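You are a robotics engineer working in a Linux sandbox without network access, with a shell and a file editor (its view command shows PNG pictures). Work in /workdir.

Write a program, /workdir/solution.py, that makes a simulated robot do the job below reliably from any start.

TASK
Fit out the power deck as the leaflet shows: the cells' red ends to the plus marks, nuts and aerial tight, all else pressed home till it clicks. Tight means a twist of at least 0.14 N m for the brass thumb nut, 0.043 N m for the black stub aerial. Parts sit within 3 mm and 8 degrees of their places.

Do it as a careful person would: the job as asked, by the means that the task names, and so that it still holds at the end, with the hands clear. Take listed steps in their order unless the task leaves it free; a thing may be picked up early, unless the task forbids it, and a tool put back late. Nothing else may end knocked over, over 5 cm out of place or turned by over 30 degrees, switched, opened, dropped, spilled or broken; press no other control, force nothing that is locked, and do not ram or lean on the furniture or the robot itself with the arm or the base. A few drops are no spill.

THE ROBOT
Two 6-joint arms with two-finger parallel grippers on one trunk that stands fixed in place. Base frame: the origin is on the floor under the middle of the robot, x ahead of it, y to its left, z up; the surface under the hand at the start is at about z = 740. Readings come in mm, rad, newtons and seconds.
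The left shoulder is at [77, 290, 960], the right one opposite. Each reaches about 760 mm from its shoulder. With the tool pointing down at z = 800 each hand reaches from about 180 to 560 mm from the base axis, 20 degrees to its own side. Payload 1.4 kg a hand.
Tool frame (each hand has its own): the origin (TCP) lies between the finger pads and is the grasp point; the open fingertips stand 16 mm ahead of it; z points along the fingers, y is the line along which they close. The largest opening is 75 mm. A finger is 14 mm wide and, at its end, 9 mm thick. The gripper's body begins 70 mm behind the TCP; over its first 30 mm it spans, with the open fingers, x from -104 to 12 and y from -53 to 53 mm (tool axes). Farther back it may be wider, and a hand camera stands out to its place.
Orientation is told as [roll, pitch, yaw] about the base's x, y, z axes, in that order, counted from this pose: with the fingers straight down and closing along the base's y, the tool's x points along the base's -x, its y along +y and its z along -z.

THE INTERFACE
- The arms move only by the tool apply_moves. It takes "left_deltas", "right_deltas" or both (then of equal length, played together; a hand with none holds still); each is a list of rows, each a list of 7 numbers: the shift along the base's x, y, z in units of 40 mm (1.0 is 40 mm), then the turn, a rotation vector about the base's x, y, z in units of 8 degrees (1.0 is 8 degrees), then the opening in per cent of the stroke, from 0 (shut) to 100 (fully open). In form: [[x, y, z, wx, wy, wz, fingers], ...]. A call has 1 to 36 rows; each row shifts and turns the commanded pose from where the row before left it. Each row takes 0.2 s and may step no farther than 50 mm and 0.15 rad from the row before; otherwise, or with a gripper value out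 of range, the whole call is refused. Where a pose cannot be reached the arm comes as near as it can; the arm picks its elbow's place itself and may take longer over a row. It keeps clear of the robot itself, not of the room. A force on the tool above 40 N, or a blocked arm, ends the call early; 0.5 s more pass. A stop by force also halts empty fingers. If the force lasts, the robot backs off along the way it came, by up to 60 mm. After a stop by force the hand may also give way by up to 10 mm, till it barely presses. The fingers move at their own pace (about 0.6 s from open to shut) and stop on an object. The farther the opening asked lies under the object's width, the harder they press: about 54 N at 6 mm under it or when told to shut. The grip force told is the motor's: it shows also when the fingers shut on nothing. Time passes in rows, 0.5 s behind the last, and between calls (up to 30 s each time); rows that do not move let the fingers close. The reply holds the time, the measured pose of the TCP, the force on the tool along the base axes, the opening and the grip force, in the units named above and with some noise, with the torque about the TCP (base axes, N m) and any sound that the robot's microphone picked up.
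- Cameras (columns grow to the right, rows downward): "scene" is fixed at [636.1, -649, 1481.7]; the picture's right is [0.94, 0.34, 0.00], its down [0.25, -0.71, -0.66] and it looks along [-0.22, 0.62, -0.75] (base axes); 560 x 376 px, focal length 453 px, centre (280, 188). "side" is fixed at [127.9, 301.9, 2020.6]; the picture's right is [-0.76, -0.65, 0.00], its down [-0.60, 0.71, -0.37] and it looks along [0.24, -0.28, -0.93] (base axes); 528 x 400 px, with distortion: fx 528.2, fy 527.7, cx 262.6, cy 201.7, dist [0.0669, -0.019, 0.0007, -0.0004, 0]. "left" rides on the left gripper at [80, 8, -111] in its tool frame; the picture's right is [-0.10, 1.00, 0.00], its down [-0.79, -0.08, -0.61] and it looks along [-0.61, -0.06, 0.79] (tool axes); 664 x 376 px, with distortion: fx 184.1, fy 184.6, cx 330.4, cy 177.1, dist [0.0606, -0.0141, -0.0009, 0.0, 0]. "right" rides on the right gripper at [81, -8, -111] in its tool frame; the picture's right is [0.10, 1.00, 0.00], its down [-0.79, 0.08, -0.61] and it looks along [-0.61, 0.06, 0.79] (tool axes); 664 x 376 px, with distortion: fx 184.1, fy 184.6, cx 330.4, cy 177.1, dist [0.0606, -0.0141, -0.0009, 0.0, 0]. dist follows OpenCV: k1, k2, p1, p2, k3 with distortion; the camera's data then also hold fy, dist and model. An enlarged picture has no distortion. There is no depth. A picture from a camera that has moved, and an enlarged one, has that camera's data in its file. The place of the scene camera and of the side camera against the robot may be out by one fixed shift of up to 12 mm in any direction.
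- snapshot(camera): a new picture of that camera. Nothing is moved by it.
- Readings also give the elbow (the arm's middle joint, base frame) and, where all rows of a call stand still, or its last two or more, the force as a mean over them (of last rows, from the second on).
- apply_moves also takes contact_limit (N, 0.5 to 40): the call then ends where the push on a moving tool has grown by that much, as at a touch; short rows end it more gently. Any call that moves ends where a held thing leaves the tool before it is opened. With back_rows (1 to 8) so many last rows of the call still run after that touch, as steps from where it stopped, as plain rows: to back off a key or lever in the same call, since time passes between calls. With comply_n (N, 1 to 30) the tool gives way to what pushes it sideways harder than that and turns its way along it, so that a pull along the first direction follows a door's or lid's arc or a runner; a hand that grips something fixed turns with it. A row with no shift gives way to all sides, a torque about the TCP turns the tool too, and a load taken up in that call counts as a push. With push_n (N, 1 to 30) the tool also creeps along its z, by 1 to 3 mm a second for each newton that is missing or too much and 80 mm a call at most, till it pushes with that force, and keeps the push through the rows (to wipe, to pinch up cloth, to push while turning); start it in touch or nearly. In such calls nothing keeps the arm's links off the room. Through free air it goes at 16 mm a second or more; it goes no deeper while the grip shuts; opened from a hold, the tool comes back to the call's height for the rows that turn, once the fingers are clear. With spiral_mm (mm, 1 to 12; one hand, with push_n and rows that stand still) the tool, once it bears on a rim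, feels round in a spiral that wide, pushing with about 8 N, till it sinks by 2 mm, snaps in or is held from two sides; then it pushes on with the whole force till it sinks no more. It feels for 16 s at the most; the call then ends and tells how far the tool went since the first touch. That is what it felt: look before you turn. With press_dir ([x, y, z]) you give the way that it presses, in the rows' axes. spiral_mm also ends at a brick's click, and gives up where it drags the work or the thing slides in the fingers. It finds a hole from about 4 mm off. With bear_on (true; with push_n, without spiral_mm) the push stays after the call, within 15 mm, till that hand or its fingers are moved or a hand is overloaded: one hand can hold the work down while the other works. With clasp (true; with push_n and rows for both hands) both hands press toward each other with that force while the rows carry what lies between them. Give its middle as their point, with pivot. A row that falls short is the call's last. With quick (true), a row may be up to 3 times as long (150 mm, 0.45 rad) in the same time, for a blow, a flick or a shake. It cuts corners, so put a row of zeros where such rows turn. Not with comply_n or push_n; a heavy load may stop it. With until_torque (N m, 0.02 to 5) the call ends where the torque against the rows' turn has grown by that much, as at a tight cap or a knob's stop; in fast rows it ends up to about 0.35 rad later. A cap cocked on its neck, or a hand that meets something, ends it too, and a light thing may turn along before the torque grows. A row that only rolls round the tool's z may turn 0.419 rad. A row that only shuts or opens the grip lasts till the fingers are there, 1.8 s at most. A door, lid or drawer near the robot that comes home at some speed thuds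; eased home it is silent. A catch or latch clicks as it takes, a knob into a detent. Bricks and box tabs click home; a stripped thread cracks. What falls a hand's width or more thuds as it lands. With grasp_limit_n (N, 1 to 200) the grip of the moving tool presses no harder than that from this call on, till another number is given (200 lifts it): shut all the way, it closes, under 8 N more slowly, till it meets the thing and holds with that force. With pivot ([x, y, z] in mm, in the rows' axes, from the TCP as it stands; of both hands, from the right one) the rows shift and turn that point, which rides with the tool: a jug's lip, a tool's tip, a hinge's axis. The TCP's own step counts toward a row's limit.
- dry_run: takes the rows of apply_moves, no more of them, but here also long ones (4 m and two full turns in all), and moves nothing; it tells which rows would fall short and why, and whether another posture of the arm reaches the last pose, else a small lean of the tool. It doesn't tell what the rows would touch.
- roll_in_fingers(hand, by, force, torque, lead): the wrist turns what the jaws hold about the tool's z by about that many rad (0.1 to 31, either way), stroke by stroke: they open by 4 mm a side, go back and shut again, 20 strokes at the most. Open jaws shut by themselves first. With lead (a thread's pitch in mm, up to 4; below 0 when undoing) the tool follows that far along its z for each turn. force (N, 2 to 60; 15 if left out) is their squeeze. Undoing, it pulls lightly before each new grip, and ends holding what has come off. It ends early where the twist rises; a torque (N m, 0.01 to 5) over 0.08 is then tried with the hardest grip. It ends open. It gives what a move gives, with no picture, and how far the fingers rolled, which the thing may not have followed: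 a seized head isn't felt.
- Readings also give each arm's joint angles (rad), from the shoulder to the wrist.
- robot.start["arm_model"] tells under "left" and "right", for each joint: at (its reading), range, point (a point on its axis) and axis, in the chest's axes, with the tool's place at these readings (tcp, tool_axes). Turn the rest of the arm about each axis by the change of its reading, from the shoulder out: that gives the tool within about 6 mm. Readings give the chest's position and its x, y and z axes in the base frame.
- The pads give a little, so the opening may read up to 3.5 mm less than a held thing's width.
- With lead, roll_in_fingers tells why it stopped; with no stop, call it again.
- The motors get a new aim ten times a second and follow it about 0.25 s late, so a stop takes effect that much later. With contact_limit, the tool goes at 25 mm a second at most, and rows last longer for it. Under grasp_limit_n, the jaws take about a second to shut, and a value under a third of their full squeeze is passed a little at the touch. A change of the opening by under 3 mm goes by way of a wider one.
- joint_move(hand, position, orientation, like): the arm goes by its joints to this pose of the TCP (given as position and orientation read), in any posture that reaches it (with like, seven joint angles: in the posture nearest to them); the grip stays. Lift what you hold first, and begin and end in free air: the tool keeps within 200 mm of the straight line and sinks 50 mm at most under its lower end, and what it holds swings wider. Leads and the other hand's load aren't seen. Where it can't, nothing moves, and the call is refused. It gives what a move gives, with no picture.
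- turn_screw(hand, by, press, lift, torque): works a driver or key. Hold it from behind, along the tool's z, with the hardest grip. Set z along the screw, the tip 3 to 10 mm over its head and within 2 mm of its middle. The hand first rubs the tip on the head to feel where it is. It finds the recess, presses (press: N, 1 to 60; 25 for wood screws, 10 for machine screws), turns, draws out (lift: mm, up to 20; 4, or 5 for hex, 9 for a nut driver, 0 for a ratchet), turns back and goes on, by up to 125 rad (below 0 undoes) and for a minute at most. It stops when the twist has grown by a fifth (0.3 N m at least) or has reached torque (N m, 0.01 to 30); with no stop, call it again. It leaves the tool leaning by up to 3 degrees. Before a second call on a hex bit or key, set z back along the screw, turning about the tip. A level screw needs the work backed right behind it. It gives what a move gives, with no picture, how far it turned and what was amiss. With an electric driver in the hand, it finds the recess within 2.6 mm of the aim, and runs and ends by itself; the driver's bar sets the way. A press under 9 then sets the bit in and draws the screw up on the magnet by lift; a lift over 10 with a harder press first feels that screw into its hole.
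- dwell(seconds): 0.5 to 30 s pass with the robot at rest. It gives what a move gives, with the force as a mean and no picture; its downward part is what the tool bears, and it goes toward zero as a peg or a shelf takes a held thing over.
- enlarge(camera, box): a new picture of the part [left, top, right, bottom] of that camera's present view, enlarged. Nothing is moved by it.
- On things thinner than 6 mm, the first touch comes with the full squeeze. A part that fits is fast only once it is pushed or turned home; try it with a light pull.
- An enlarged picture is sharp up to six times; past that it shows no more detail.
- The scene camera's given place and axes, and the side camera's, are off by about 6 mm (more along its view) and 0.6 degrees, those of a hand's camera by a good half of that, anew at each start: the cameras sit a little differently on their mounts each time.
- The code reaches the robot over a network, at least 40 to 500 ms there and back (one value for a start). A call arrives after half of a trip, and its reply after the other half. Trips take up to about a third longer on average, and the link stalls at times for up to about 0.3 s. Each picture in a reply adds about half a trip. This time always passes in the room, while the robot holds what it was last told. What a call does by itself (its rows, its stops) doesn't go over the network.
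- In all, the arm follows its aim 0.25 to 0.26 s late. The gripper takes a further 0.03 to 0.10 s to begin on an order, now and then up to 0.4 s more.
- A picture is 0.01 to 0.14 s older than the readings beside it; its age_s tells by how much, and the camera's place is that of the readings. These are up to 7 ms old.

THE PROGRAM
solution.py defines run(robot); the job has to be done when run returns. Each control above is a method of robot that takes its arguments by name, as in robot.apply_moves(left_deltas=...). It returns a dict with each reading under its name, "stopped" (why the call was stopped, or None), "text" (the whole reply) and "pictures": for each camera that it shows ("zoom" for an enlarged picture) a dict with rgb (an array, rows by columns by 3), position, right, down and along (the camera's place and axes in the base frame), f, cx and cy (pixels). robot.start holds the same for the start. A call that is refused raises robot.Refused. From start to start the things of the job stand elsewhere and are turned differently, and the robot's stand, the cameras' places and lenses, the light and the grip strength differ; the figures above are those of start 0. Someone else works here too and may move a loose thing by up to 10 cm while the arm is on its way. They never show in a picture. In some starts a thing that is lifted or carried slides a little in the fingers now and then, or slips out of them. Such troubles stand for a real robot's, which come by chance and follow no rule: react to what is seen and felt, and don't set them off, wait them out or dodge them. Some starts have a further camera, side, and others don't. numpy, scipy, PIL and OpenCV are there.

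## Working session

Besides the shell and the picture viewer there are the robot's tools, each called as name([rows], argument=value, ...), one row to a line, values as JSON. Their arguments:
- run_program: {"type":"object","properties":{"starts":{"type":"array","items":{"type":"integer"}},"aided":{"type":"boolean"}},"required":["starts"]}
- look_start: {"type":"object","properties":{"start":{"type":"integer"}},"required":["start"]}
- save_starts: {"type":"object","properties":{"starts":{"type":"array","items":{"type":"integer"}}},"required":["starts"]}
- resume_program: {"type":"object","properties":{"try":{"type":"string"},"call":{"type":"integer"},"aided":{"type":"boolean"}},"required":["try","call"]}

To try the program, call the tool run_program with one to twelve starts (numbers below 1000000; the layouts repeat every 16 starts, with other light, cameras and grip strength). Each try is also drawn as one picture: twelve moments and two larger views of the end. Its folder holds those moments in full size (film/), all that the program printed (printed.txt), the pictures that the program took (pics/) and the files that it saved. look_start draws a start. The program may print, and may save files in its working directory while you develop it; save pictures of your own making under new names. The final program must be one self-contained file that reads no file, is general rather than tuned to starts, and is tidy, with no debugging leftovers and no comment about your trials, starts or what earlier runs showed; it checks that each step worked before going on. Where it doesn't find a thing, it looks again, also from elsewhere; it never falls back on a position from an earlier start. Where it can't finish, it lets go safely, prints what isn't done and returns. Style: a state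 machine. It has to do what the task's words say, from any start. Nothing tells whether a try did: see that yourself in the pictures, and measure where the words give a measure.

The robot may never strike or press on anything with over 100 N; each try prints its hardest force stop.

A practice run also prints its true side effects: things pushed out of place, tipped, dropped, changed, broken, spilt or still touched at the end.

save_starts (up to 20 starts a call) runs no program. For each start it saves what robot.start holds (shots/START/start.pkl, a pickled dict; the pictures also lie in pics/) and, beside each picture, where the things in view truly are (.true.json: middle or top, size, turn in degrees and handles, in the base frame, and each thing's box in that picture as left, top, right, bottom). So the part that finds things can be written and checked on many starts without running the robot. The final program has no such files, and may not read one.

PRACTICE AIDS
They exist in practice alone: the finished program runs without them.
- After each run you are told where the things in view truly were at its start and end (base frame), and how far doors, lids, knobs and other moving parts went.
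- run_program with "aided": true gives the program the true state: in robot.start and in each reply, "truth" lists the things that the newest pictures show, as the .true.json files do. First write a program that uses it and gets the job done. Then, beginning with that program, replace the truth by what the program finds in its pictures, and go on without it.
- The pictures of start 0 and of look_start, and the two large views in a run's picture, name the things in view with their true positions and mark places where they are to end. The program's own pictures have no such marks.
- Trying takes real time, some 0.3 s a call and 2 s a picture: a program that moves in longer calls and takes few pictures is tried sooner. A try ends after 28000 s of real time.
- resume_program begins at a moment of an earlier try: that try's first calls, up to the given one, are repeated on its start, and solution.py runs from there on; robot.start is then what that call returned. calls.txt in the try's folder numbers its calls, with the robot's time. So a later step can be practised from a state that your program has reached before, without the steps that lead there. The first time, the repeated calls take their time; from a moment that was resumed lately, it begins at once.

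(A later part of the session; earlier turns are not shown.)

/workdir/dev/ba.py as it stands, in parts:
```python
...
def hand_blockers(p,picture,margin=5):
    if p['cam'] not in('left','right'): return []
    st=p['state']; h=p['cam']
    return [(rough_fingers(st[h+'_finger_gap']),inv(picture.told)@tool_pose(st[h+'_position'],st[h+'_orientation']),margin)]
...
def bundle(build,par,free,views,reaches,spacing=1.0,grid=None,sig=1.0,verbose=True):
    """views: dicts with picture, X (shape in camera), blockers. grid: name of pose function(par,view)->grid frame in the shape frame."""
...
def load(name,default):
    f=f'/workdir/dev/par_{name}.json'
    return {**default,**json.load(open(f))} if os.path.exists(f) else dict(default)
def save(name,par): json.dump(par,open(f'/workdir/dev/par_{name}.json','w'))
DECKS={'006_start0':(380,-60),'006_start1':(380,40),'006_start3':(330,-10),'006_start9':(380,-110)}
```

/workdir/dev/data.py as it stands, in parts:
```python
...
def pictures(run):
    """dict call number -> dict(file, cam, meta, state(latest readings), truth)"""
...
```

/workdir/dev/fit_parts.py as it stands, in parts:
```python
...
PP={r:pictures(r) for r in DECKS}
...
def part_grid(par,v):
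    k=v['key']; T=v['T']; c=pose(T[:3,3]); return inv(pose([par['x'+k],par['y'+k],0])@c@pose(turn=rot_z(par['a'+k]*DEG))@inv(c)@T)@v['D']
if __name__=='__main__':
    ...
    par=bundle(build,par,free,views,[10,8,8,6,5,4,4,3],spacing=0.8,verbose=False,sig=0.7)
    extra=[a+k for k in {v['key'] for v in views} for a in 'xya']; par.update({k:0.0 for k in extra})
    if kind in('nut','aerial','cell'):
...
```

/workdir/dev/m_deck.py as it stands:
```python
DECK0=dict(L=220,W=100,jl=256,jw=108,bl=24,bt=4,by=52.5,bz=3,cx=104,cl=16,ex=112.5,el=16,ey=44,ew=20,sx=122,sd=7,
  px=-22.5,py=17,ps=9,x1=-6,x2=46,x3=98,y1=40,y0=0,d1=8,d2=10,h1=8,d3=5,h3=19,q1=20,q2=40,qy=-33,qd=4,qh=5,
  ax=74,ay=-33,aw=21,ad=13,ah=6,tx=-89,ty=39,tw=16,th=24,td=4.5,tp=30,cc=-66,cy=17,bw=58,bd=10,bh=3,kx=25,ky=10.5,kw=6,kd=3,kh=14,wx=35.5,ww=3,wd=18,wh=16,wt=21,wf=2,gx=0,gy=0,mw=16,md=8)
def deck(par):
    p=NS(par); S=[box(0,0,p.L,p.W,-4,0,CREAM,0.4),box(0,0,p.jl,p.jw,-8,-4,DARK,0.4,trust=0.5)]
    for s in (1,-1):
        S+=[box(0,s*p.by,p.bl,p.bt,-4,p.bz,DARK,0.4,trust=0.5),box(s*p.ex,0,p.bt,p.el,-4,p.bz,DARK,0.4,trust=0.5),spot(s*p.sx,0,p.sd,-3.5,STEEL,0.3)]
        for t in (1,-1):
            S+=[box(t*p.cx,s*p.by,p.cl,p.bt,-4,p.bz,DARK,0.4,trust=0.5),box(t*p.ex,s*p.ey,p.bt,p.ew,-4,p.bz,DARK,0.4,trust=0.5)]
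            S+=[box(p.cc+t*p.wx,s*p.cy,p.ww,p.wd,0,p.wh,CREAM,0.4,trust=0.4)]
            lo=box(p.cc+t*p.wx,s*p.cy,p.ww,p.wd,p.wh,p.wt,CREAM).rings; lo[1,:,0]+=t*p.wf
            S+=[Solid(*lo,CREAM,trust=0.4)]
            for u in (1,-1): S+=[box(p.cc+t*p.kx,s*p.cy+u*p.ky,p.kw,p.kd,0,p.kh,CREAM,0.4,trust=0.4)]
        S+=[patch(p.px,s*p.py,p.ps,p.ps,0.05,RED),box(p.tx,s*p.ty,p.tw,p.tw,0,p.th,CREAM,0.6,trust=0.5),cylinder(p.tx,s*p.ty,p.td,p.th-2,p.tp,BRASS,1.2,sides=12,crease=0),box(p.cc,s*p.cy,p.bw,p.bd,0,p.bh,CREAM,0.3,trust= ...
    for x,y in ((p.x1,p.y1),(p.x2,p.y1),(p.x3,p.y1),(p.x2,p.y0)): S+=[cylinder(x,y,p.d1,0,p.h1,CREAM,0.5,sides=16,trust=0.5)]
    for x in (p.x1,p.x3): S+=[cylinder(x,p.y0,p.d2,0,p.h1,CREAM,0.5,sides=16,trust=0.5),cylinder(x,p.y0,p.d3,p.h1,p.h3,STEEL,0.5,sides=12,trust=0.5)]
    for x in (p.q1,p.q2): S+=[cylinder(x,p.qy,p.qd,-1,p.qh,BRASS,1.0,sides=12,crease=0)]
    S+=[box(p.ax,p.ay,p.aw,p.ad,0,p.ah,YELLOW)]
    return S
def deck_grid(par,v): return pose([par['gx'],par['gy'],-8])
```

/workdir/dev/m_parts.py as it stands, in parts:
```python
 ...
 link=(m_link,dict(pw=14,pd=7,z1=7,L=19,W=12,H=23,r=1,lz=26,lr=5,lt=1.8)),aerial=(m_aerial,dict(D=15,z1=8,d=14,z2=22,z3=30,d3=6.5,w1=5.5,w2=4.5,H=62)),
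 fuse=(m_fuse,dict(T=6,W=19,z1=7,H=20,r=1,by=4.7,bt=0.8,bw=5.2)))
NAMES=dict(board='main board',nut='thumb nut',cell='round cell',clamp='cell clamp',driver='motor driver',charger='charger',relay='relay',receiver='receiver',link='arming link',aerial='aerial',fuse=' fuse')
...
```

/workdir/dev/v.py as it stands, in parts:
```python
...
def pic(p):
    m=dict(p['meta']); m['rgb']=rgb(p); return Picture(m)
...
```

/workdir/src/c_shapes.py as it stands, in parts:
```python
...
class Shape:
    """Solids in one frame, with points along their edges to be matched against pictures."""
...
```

View /workdir/pics/m.png

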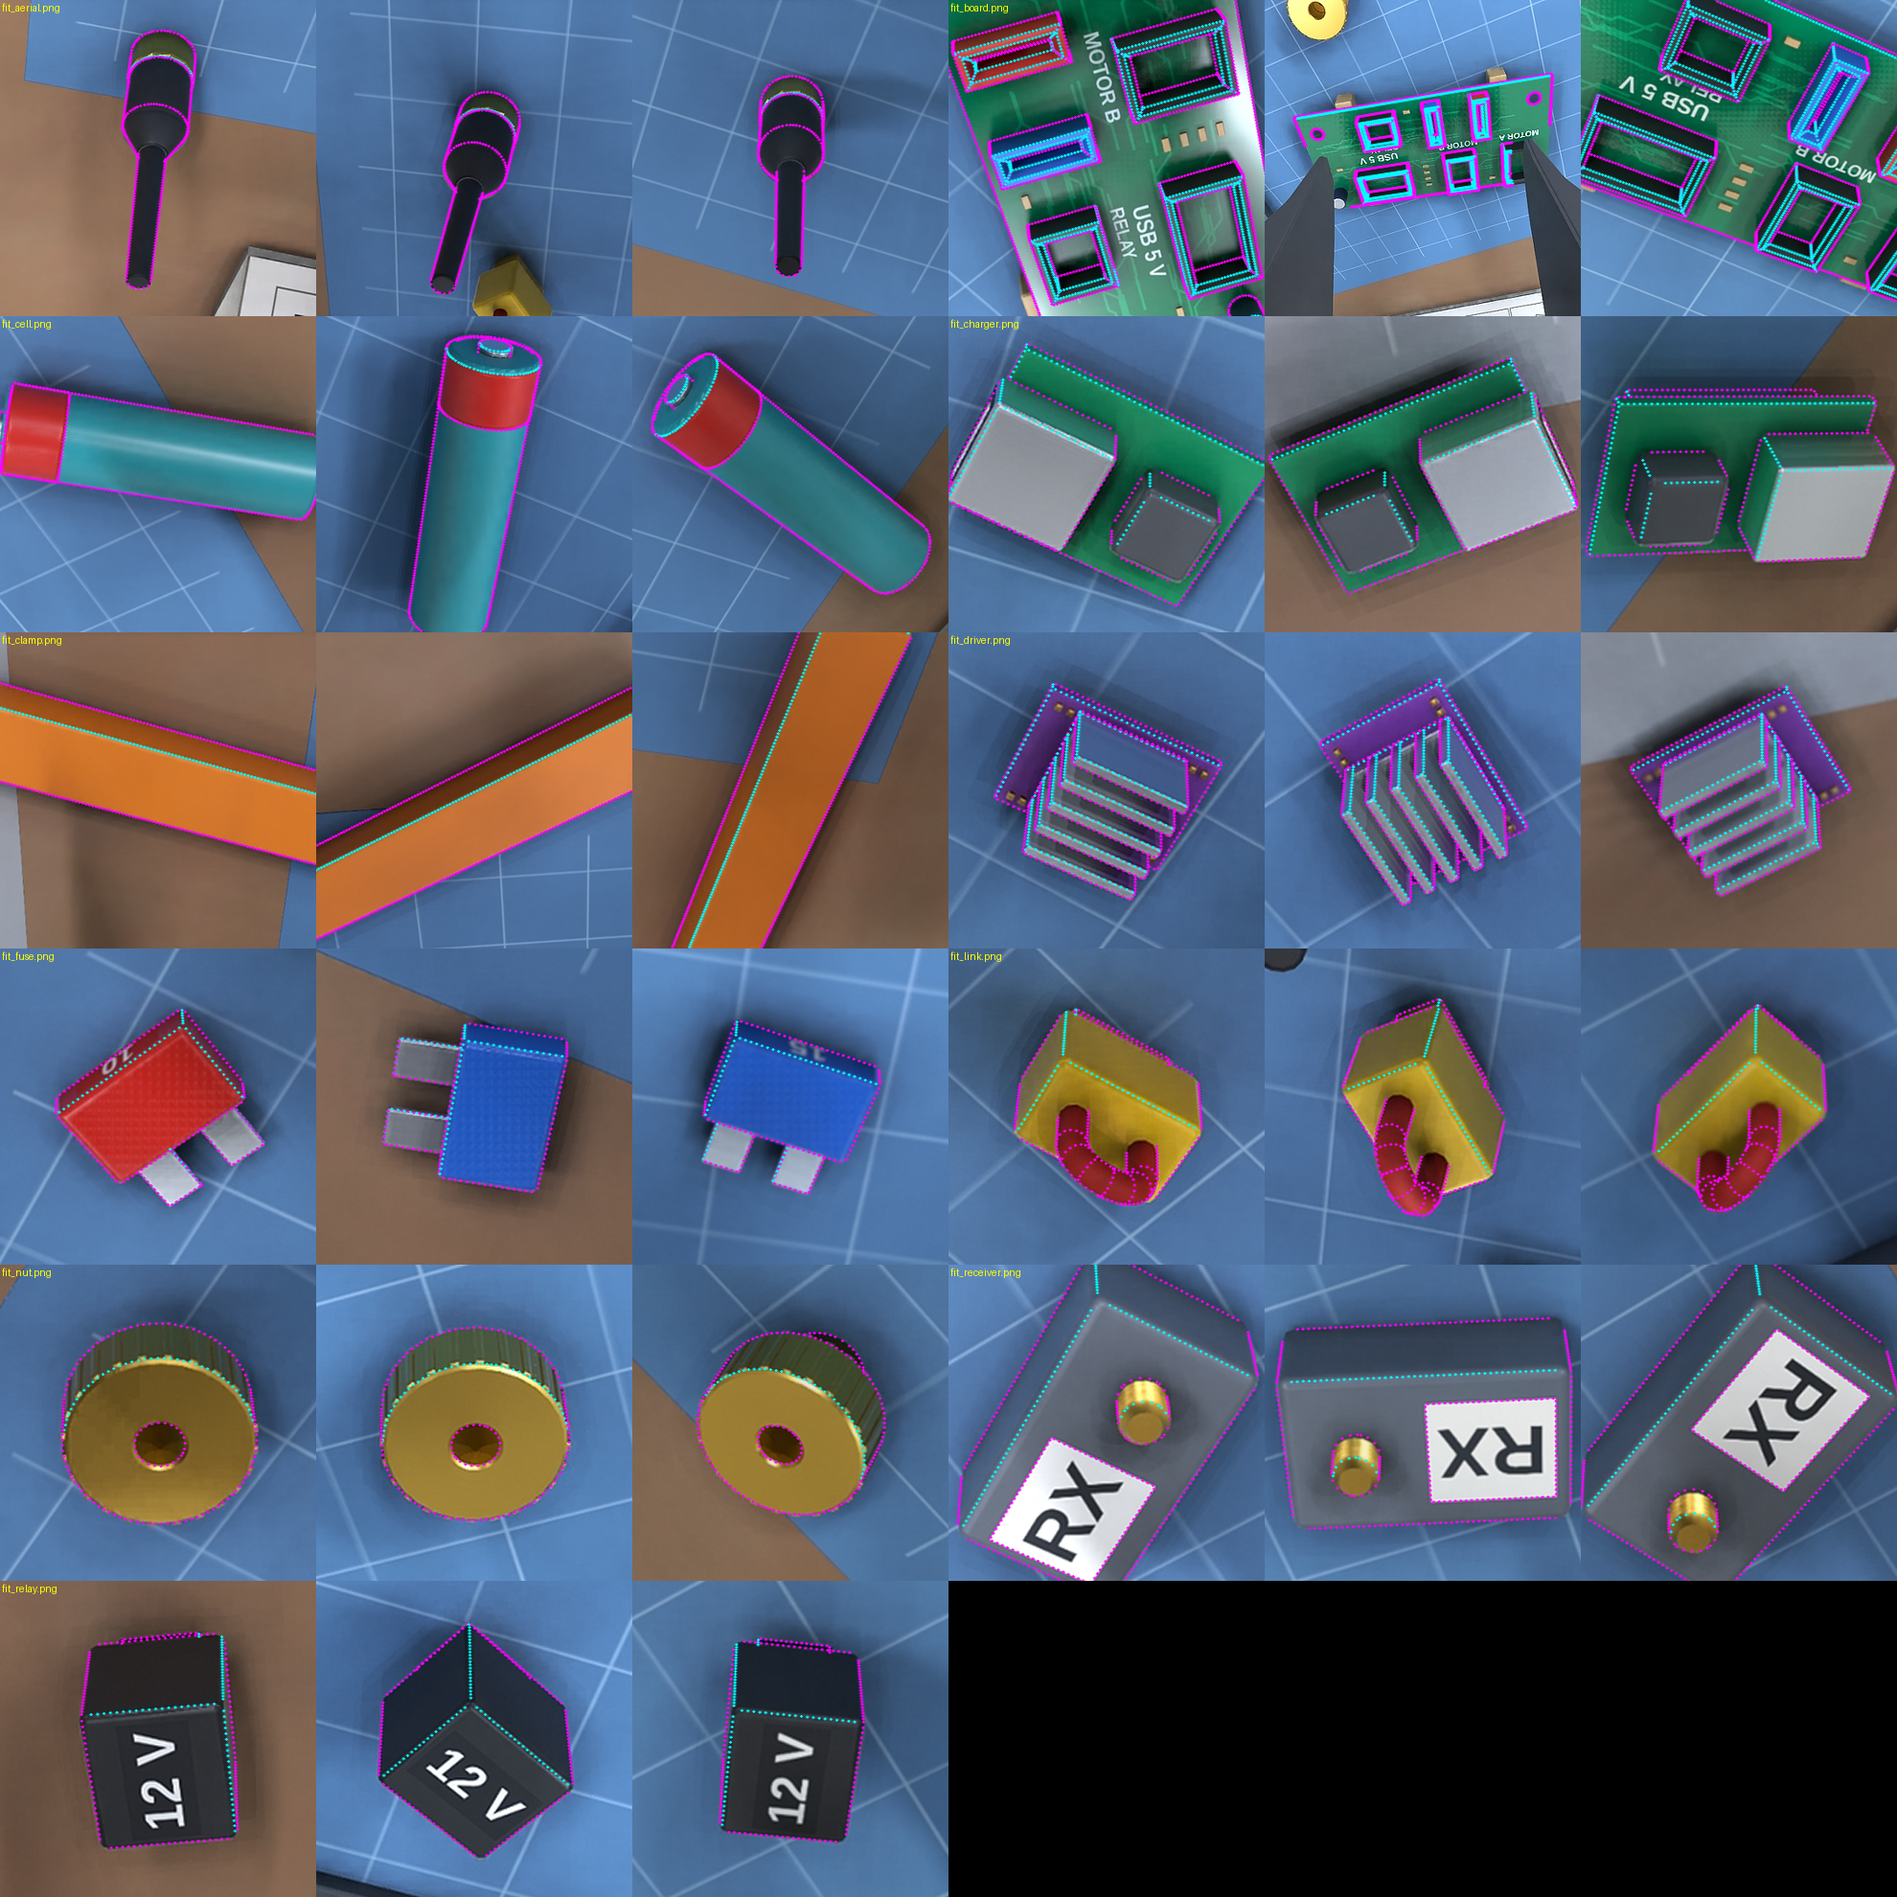

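```bash
cd /workdir; sed -i "s/S+=\[box(p.ax,p.ay,p.aw,p.ad,0,p.ah,YELLOW)\]/S+=socket(p.ax,p.ay,p.aw,p.ad,0,p.ah,YELLOW,wall=p.wall,lead=p.lead)/; s/gx=0,gy=0,/gx=0,gy=0,gz=-7.7,wall=2.5,lead=1.2,/; s/par\['gy'\],-8\]/par['gy'],par['gz']]/" dev/m_deck.py
cat > t1.py <<'EOF'
exec(open('dev/ba.py').read()); exec(open('dev/m_deck.py').read())
par=load('deck',DECK0); par.update(kh=15.6,wf=1.2,ww=3.2,wt=21,h3=17.5,wh=17); V=pickle.load(open('dev/views_deck.pkl','rb')); PP={r:pictures(r) for r in DECKS}
views=[v for i,v in enumerate(V) if (i//2)%7==3]
for v in views:
    q=PP[v['run']][v['n']]; v['picture']=pic(q); v['blockers']=hand_blockers(q,v['picture'])
free=[k for k in par if k not in('mw','md')]
par=bundle(deck,par,free,views,[6,6,5,4,4,3,3],spacing=1.3,grid=deck_grid)
save('deck',par); sh=Shape(deck(par),1.0)
out=[]
for v in V:
    if v['z']!='2.5': continue
    q=PP[v['run']][v['n']]; w=dict(v); w['picture']=pic(q); w['blockers']=hand_blockers(q,w['picture'])
    out.append(w)
    if len(out)%20==0:
        bundle(deck,par,[],out[-20:],[5,4,3,3],grid=deck_grid,verbose=False,spacing=1.3)
        for w in out[-20:]: w.pop('picture'); w.pop('blockers')
for w in out: w.pop('picture',0); w.pop('blockers',0)
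pickle.dump(out,open('dev/views_deck2.pkl','wb'))
EOF
python3 t1.py > /tmp/a.txt 2>&1 &
sed -i "s/return inv(pose(\[par\['x'+k\],par\['y'+k\],0\])/return inv(pose([par['x'+k],par['y'+k],par['gz']])/; s/par.update({k:0.0 for k in extra})/par.update({k:0.0 for k in extra}); par['gz']=-0.3 if kind!='fuse' else -0.55/" dev/fit_parts.py
rm dev/par_fuse.json; sed -i 's/dict(T=6,W=19,z1=7,H=20,r=1,/dict(T=5.5,W=19,z1=7,H=20,r=0.8,/' dev/m_parts.py
python3 dev/fit_parts.py fuse nut clamp driver charger relay receiver link aerial cell; wait; cat /tmp/a.txt
```

```text
fuse views 22 rms 0.45 grid 0.12 score 0.89 T=5.05 W=18.91 z1=7.14 H=19.43 r=0.58 by=4.75 bt=-0.18 bw=5.05
nut views 24 rms 0.53 grid 0.1 score 0.88 D=22.26 z1=9.29 H=17.70 d=10.74 hd=5.80
clamp views 12 rms 0.17 grid 0.14 score 0.99 W=16.05 L=94.03 z0=-0.07 H=10.63 r=0.70
driver views 24 rms 0.38 grid 0.16 score 0.87 pw=8.01 pd=14.17 z1=7.47 z2=8.79 W=16.01 L=21.90 z3=9.32 fs=3.20 ft=1.09 fl=13.86 H=19.90
charger views 12 rms 0.4 grid 0.16 score 0.89 px=-0.73 z1=7.40 z2=8.81 L=31.76 W=21.85 ux=8.72 uy=0.02 uw=14.73 ud=13.87 H=16.14 ur=0.62 ix=-8.70 iy=0.01 iw=10.05 id=10.10 ih=15.47 ir=1.58
relay views 14 rms 0.39 grid 0.1 score 0.84 pw=11.04 pd=9.10 z1=7.17 L=17.74 W=15.80 H=24.99 r=0.86
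receiver views 9 rms 0.38 grid 0.11 score 0.85 L=35.94 W=21.97 H=15.14 r=1.65 sx=8.96 sd=5.82 sh=20.07 lx=-8.00 lw=16.02 ld=14.02
link views 14 rms 0.43 grid 0.13 score 0.76 pw=12.97 pd=5.99 z1=7.23 L=18.88 W=11.91 H=20.83 r=1.02 lz=26.82 lr=4.55 lt=1.80
aerial views 12 rms 0.42 grid 0.13 score 0.83 D=14.13 z1=8.54 d=13.80 z2=22.77 z3=31.37 d3=5.21 w1=5.63 w2=4.65 H=62.74
cell views 19 rms 0.31 grid 0.2 score 0.93 D=17.97 L=64.79 x1=19.37 x2=30.58 x3=30.52 r=0.40
views 46 rms 0.47 grid 0.08 score 0.75 L=219.82 W=99.81 jl=255.89 jw=109.89 bl=23.81 bt=5.17 by=52.80 bz=3.23 cx=103.76 cl=14.48 ex=112.77 el=15.94 ey=45.82 ew=19.19 sx=121.96 sd=7.03 px=-22.97 py=17.01 ps=8.92 x1=-5.97 x2=45.89 x3=97.96 y1=40.93 y0=-0.01 d1=8.00 d2=10.14 h1=8.16 d3=4.77 h3=16.25 q1=20.02 q2=40.03 qy=-32.95 qd=3.83 qh=5.69 ax=74.02 ay=-32.91 aw=19.33 ad=12.33 ah=6.93 tx=-87.97 ty=39.68 tw=15.37 th=23.57 td=3.78 tp=29.34? cc=-66.02 cy=17.02 bw=55.96 bd=9.95 bh=4.29 kx=23.98 ky=10.90 kw=5.81 kd=2.86 kh=16.05 wx=35.05 ww=3.35 wd=18.14 wh=17.59 wt=19.88 wf=0.75 gx=0.15 gy=-0.11 gz=-8.61 wall=2.30 lead=0.94
```

```bash
cd /workdir; ls; wc -l src/*.py dev/*.py; cat src/a_geom.py src/b_kin.py
```

```text
dev
mont.py
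pics
runs
shots
solution.py
src
start0
t1.py
   94 src/a_geom.py
   81 src/b_kin.py
  123 src/c_shapes.py
  177 src/d_vision.py
   82 dev/ba.py
   29 dev/data.py
   34 dev/e1.py
   84 dev/e2.py
   45 dev/fit_parts.py
   19 dev/kin_test.py
   20 dev/log.py
   20 dev/m_deck.py
   49 dev/m_parts.py
   12 dev/sheet.py
   36 dev/v.py
  905 total
import math

import cv2
import numpy as np
from scipy import ndimage, optimize
from scipy.spatial.transform import Rotation

# ---------------------------------------------------------------------------
# Geometry: poses are 4 x 4 matrices, lengths are in mm, angles in rad
# ---------------------------------------------------------------------------

TABLE_Z = 740.0
DEG = math.pi / 180
TOOL_DOWN = np.diag([-1.0, 1.0, -1.0])


def rot(vector):
    return cv2.Rodrigues(np.asarray(vector, float).reshape(3, 1))[0]


def rotvec(matrix):
    return Rotation.from_matrix(matrix[:3, :3]).as_rotvec()


def rot_x(a):
    return rot([a, 0, 0])


def rot_y(a):
    return rot([0, a, 0])


def rot_z(a):
    return rot([0, 0, a])


def pose(place=(0, 0, 0), turn=None):
    out = np.eye(4)
    out[:3, 3] = place
    if turn is not None:
        out[:3, :3] = turn
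    return out


def inv(p):
    return pose(-p[:3, :3].T @ p[:3, 3], p[:3, :3].T)


def apply(p, points):
    return np.asarray(points, float) @ p[:3, :3].T + p[:3, 3]


def shifted(p, by):
    out = p.copy()
    out[:3, 3] += by
    return out


def twist(x):
    """The pose of a shift x[:3] and a rotation vector x[3:6]."""
    return pose(x[:3], rot(x[3:6]))


def untwist(p):
    return np.r_[p[:3, 3], rotvec(p)]


def difference(a, b):
    """Shift and rotation vector, in base axes, that lead from pose a to pose b."""
    return np.r_[b[:3, 3] - a[:3, 3], rotvec(b[:3, :3] @ a[:3, :3].T)]


def moved(p, by):
    return pose(p[:3, 3] + by[:3], rot(by[3:6]) @ p[:3, :3])


def yaw_of(p):
    return math.atan2(p[1, 0], p[0, 0])


def wrap(a):
    return (a + math.pi) % (2 * math.pi) - math.pi


def norm(v):
    return float(np.linalg.norm(v))


def unit(v):
    return np.asarray(v, float) / norm(v)


def tool_pose(position, orientation):
    return pose(position, Rotation.from_euler('xyz', orientation).as_matrix() @ TOOL_DOWN)


# ---------------------------------------------------------------------------
# Arm kinematics
# ---------------------------------------------------------------------------

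JOINTS = [0, 1, 3, 4, 5, 6]
UPRIGHT = np.array([0, 0, 90, 90, 90, 0]) * DEG


class Kinematics:
    """Forward and inverse kinematics of one arm, from the robot's own arm model."""

    def __init__(self, start, side):
        model = start['arm_model'][side]
        chest = pose(start['chest position'])
        at = np.array(model['at'])[JOINTS]
        self.limits = np.array(model['range'])[JOINTS]
        self.points, self.axes = [], []
        link = chest
        for point, axis, turn in zip(np.array(model['point'])[JOINTS], np.array(model['axis'])[JOINTS], UPRIGHT - at):
            self.points.append(apply(link, point))
            self.axes.append(np.round(link[:3, :3] @ unit(axis)))
            link = link @ self.about(point, unit(axis), turn)
        self.points, self.axes = np.array(self.points), np.array(self.axes)
        self.tcp = pose(apply(link, model['tcp']), TOOL_DOWN)
        self.foot = np.r_[self.points[0, :2], 0.0]
        wrist = np.r_[self.points[5, :2], self.points[4, 2]]
        self.wrist_in_tool = apply(inv(self.tcp), wrist)
        self.wrist_drop = self.points[3, 2] - wrist[2]

    @staticmethod
    def about(point, axis, angle):
        turn = rot(axis * angle)
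        return pose(point - turn @ point, turn)

    def frames(self, q):
        """The tool's pose, and each joint's point and axis, at joint angles q."""
        link, points, axes = np.eye(4), [], []
        for point, axis, turn in zip(self.points, self.axes, q - UPRIGHT):
            points.append(apply(link, point))
            axes.append(link[:3, :3] @ axis)
            link = link @ self.about(point, axis, turn)
        return link @ self.tcp, np.array(points), np.array(axes)

    def forward(self, q):
        return self.frames(q)[0]

    def jacobian(self, q):
        tool, points, axes = self.frames(q)
        return np.vstack([np.cross(axes, tool[:3, 3] - points).T, axes.T])

    def inverse(self, tool):
        """Joint angles for a tool pose, or None where the wrist is too far out."""
        wrist = apply(tool, self.wrist_in_tool) - self.foot
        azimuth = math.atan2(wrist[1], wrist[0])
        turn = rot_z(-azimuth) @ tool[:3, :3] @ TOOL_DOWN
        pitch = math.atan2(turn[0, 2], turn[2, 2])
        lean = -math.asin(np.clip(turn[1, 2], -1, 1))
        roll = math.atan2(turn[1, 0], turn[1, 1])
        shoulder, elbow, knuckle = ((p - self.foot)[[0, 2]] for p in self.points[1:4])
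        reach = np.array([norm(wrist[:2]) + self.wrist_drop * math.sin(pitch),
                          wrist[2] + self.wrist_drop * math.cos(pitch)]) - shoulder
        upper, fore = elbow - shoulder, knuckle - elbow
        a, b, c = norm(upper), norm(fore), norm(reach)
        if not abs(a - b) + 20 < c < a + b - 0.5:
            return None
        rise = math.atan2(reach[1], reach[0])
        q2 = math.atan2(upper[1], upper[0]) - rise - math.acos((a * a + c * c - b * b) / (2 * a * c))
        q23 = math.atan2(fore[1], fore[0]) - rise + math.acos((b * b + c * c - a * a) / (2 * b * c))
        return UPRIGHT + [azimuth * self.axes[0, 2], q2, q23 - q2, pitch - q23,
                          lean * self.axes[4, 0], roll * self.axes[5, 2]]

    def margin(self, tool):
        """How far the nearest joint is from its end at this pose; negative if out of reach."""
        q = self.inverse(tool)
        if q is None:
            return -1.0
        room = np.minimum(q - self.limits[:, 0], self.limits[:, 1] - q)
        room[2] = min(room[2], q[2] - 0.36)
        return float(room.min())
```

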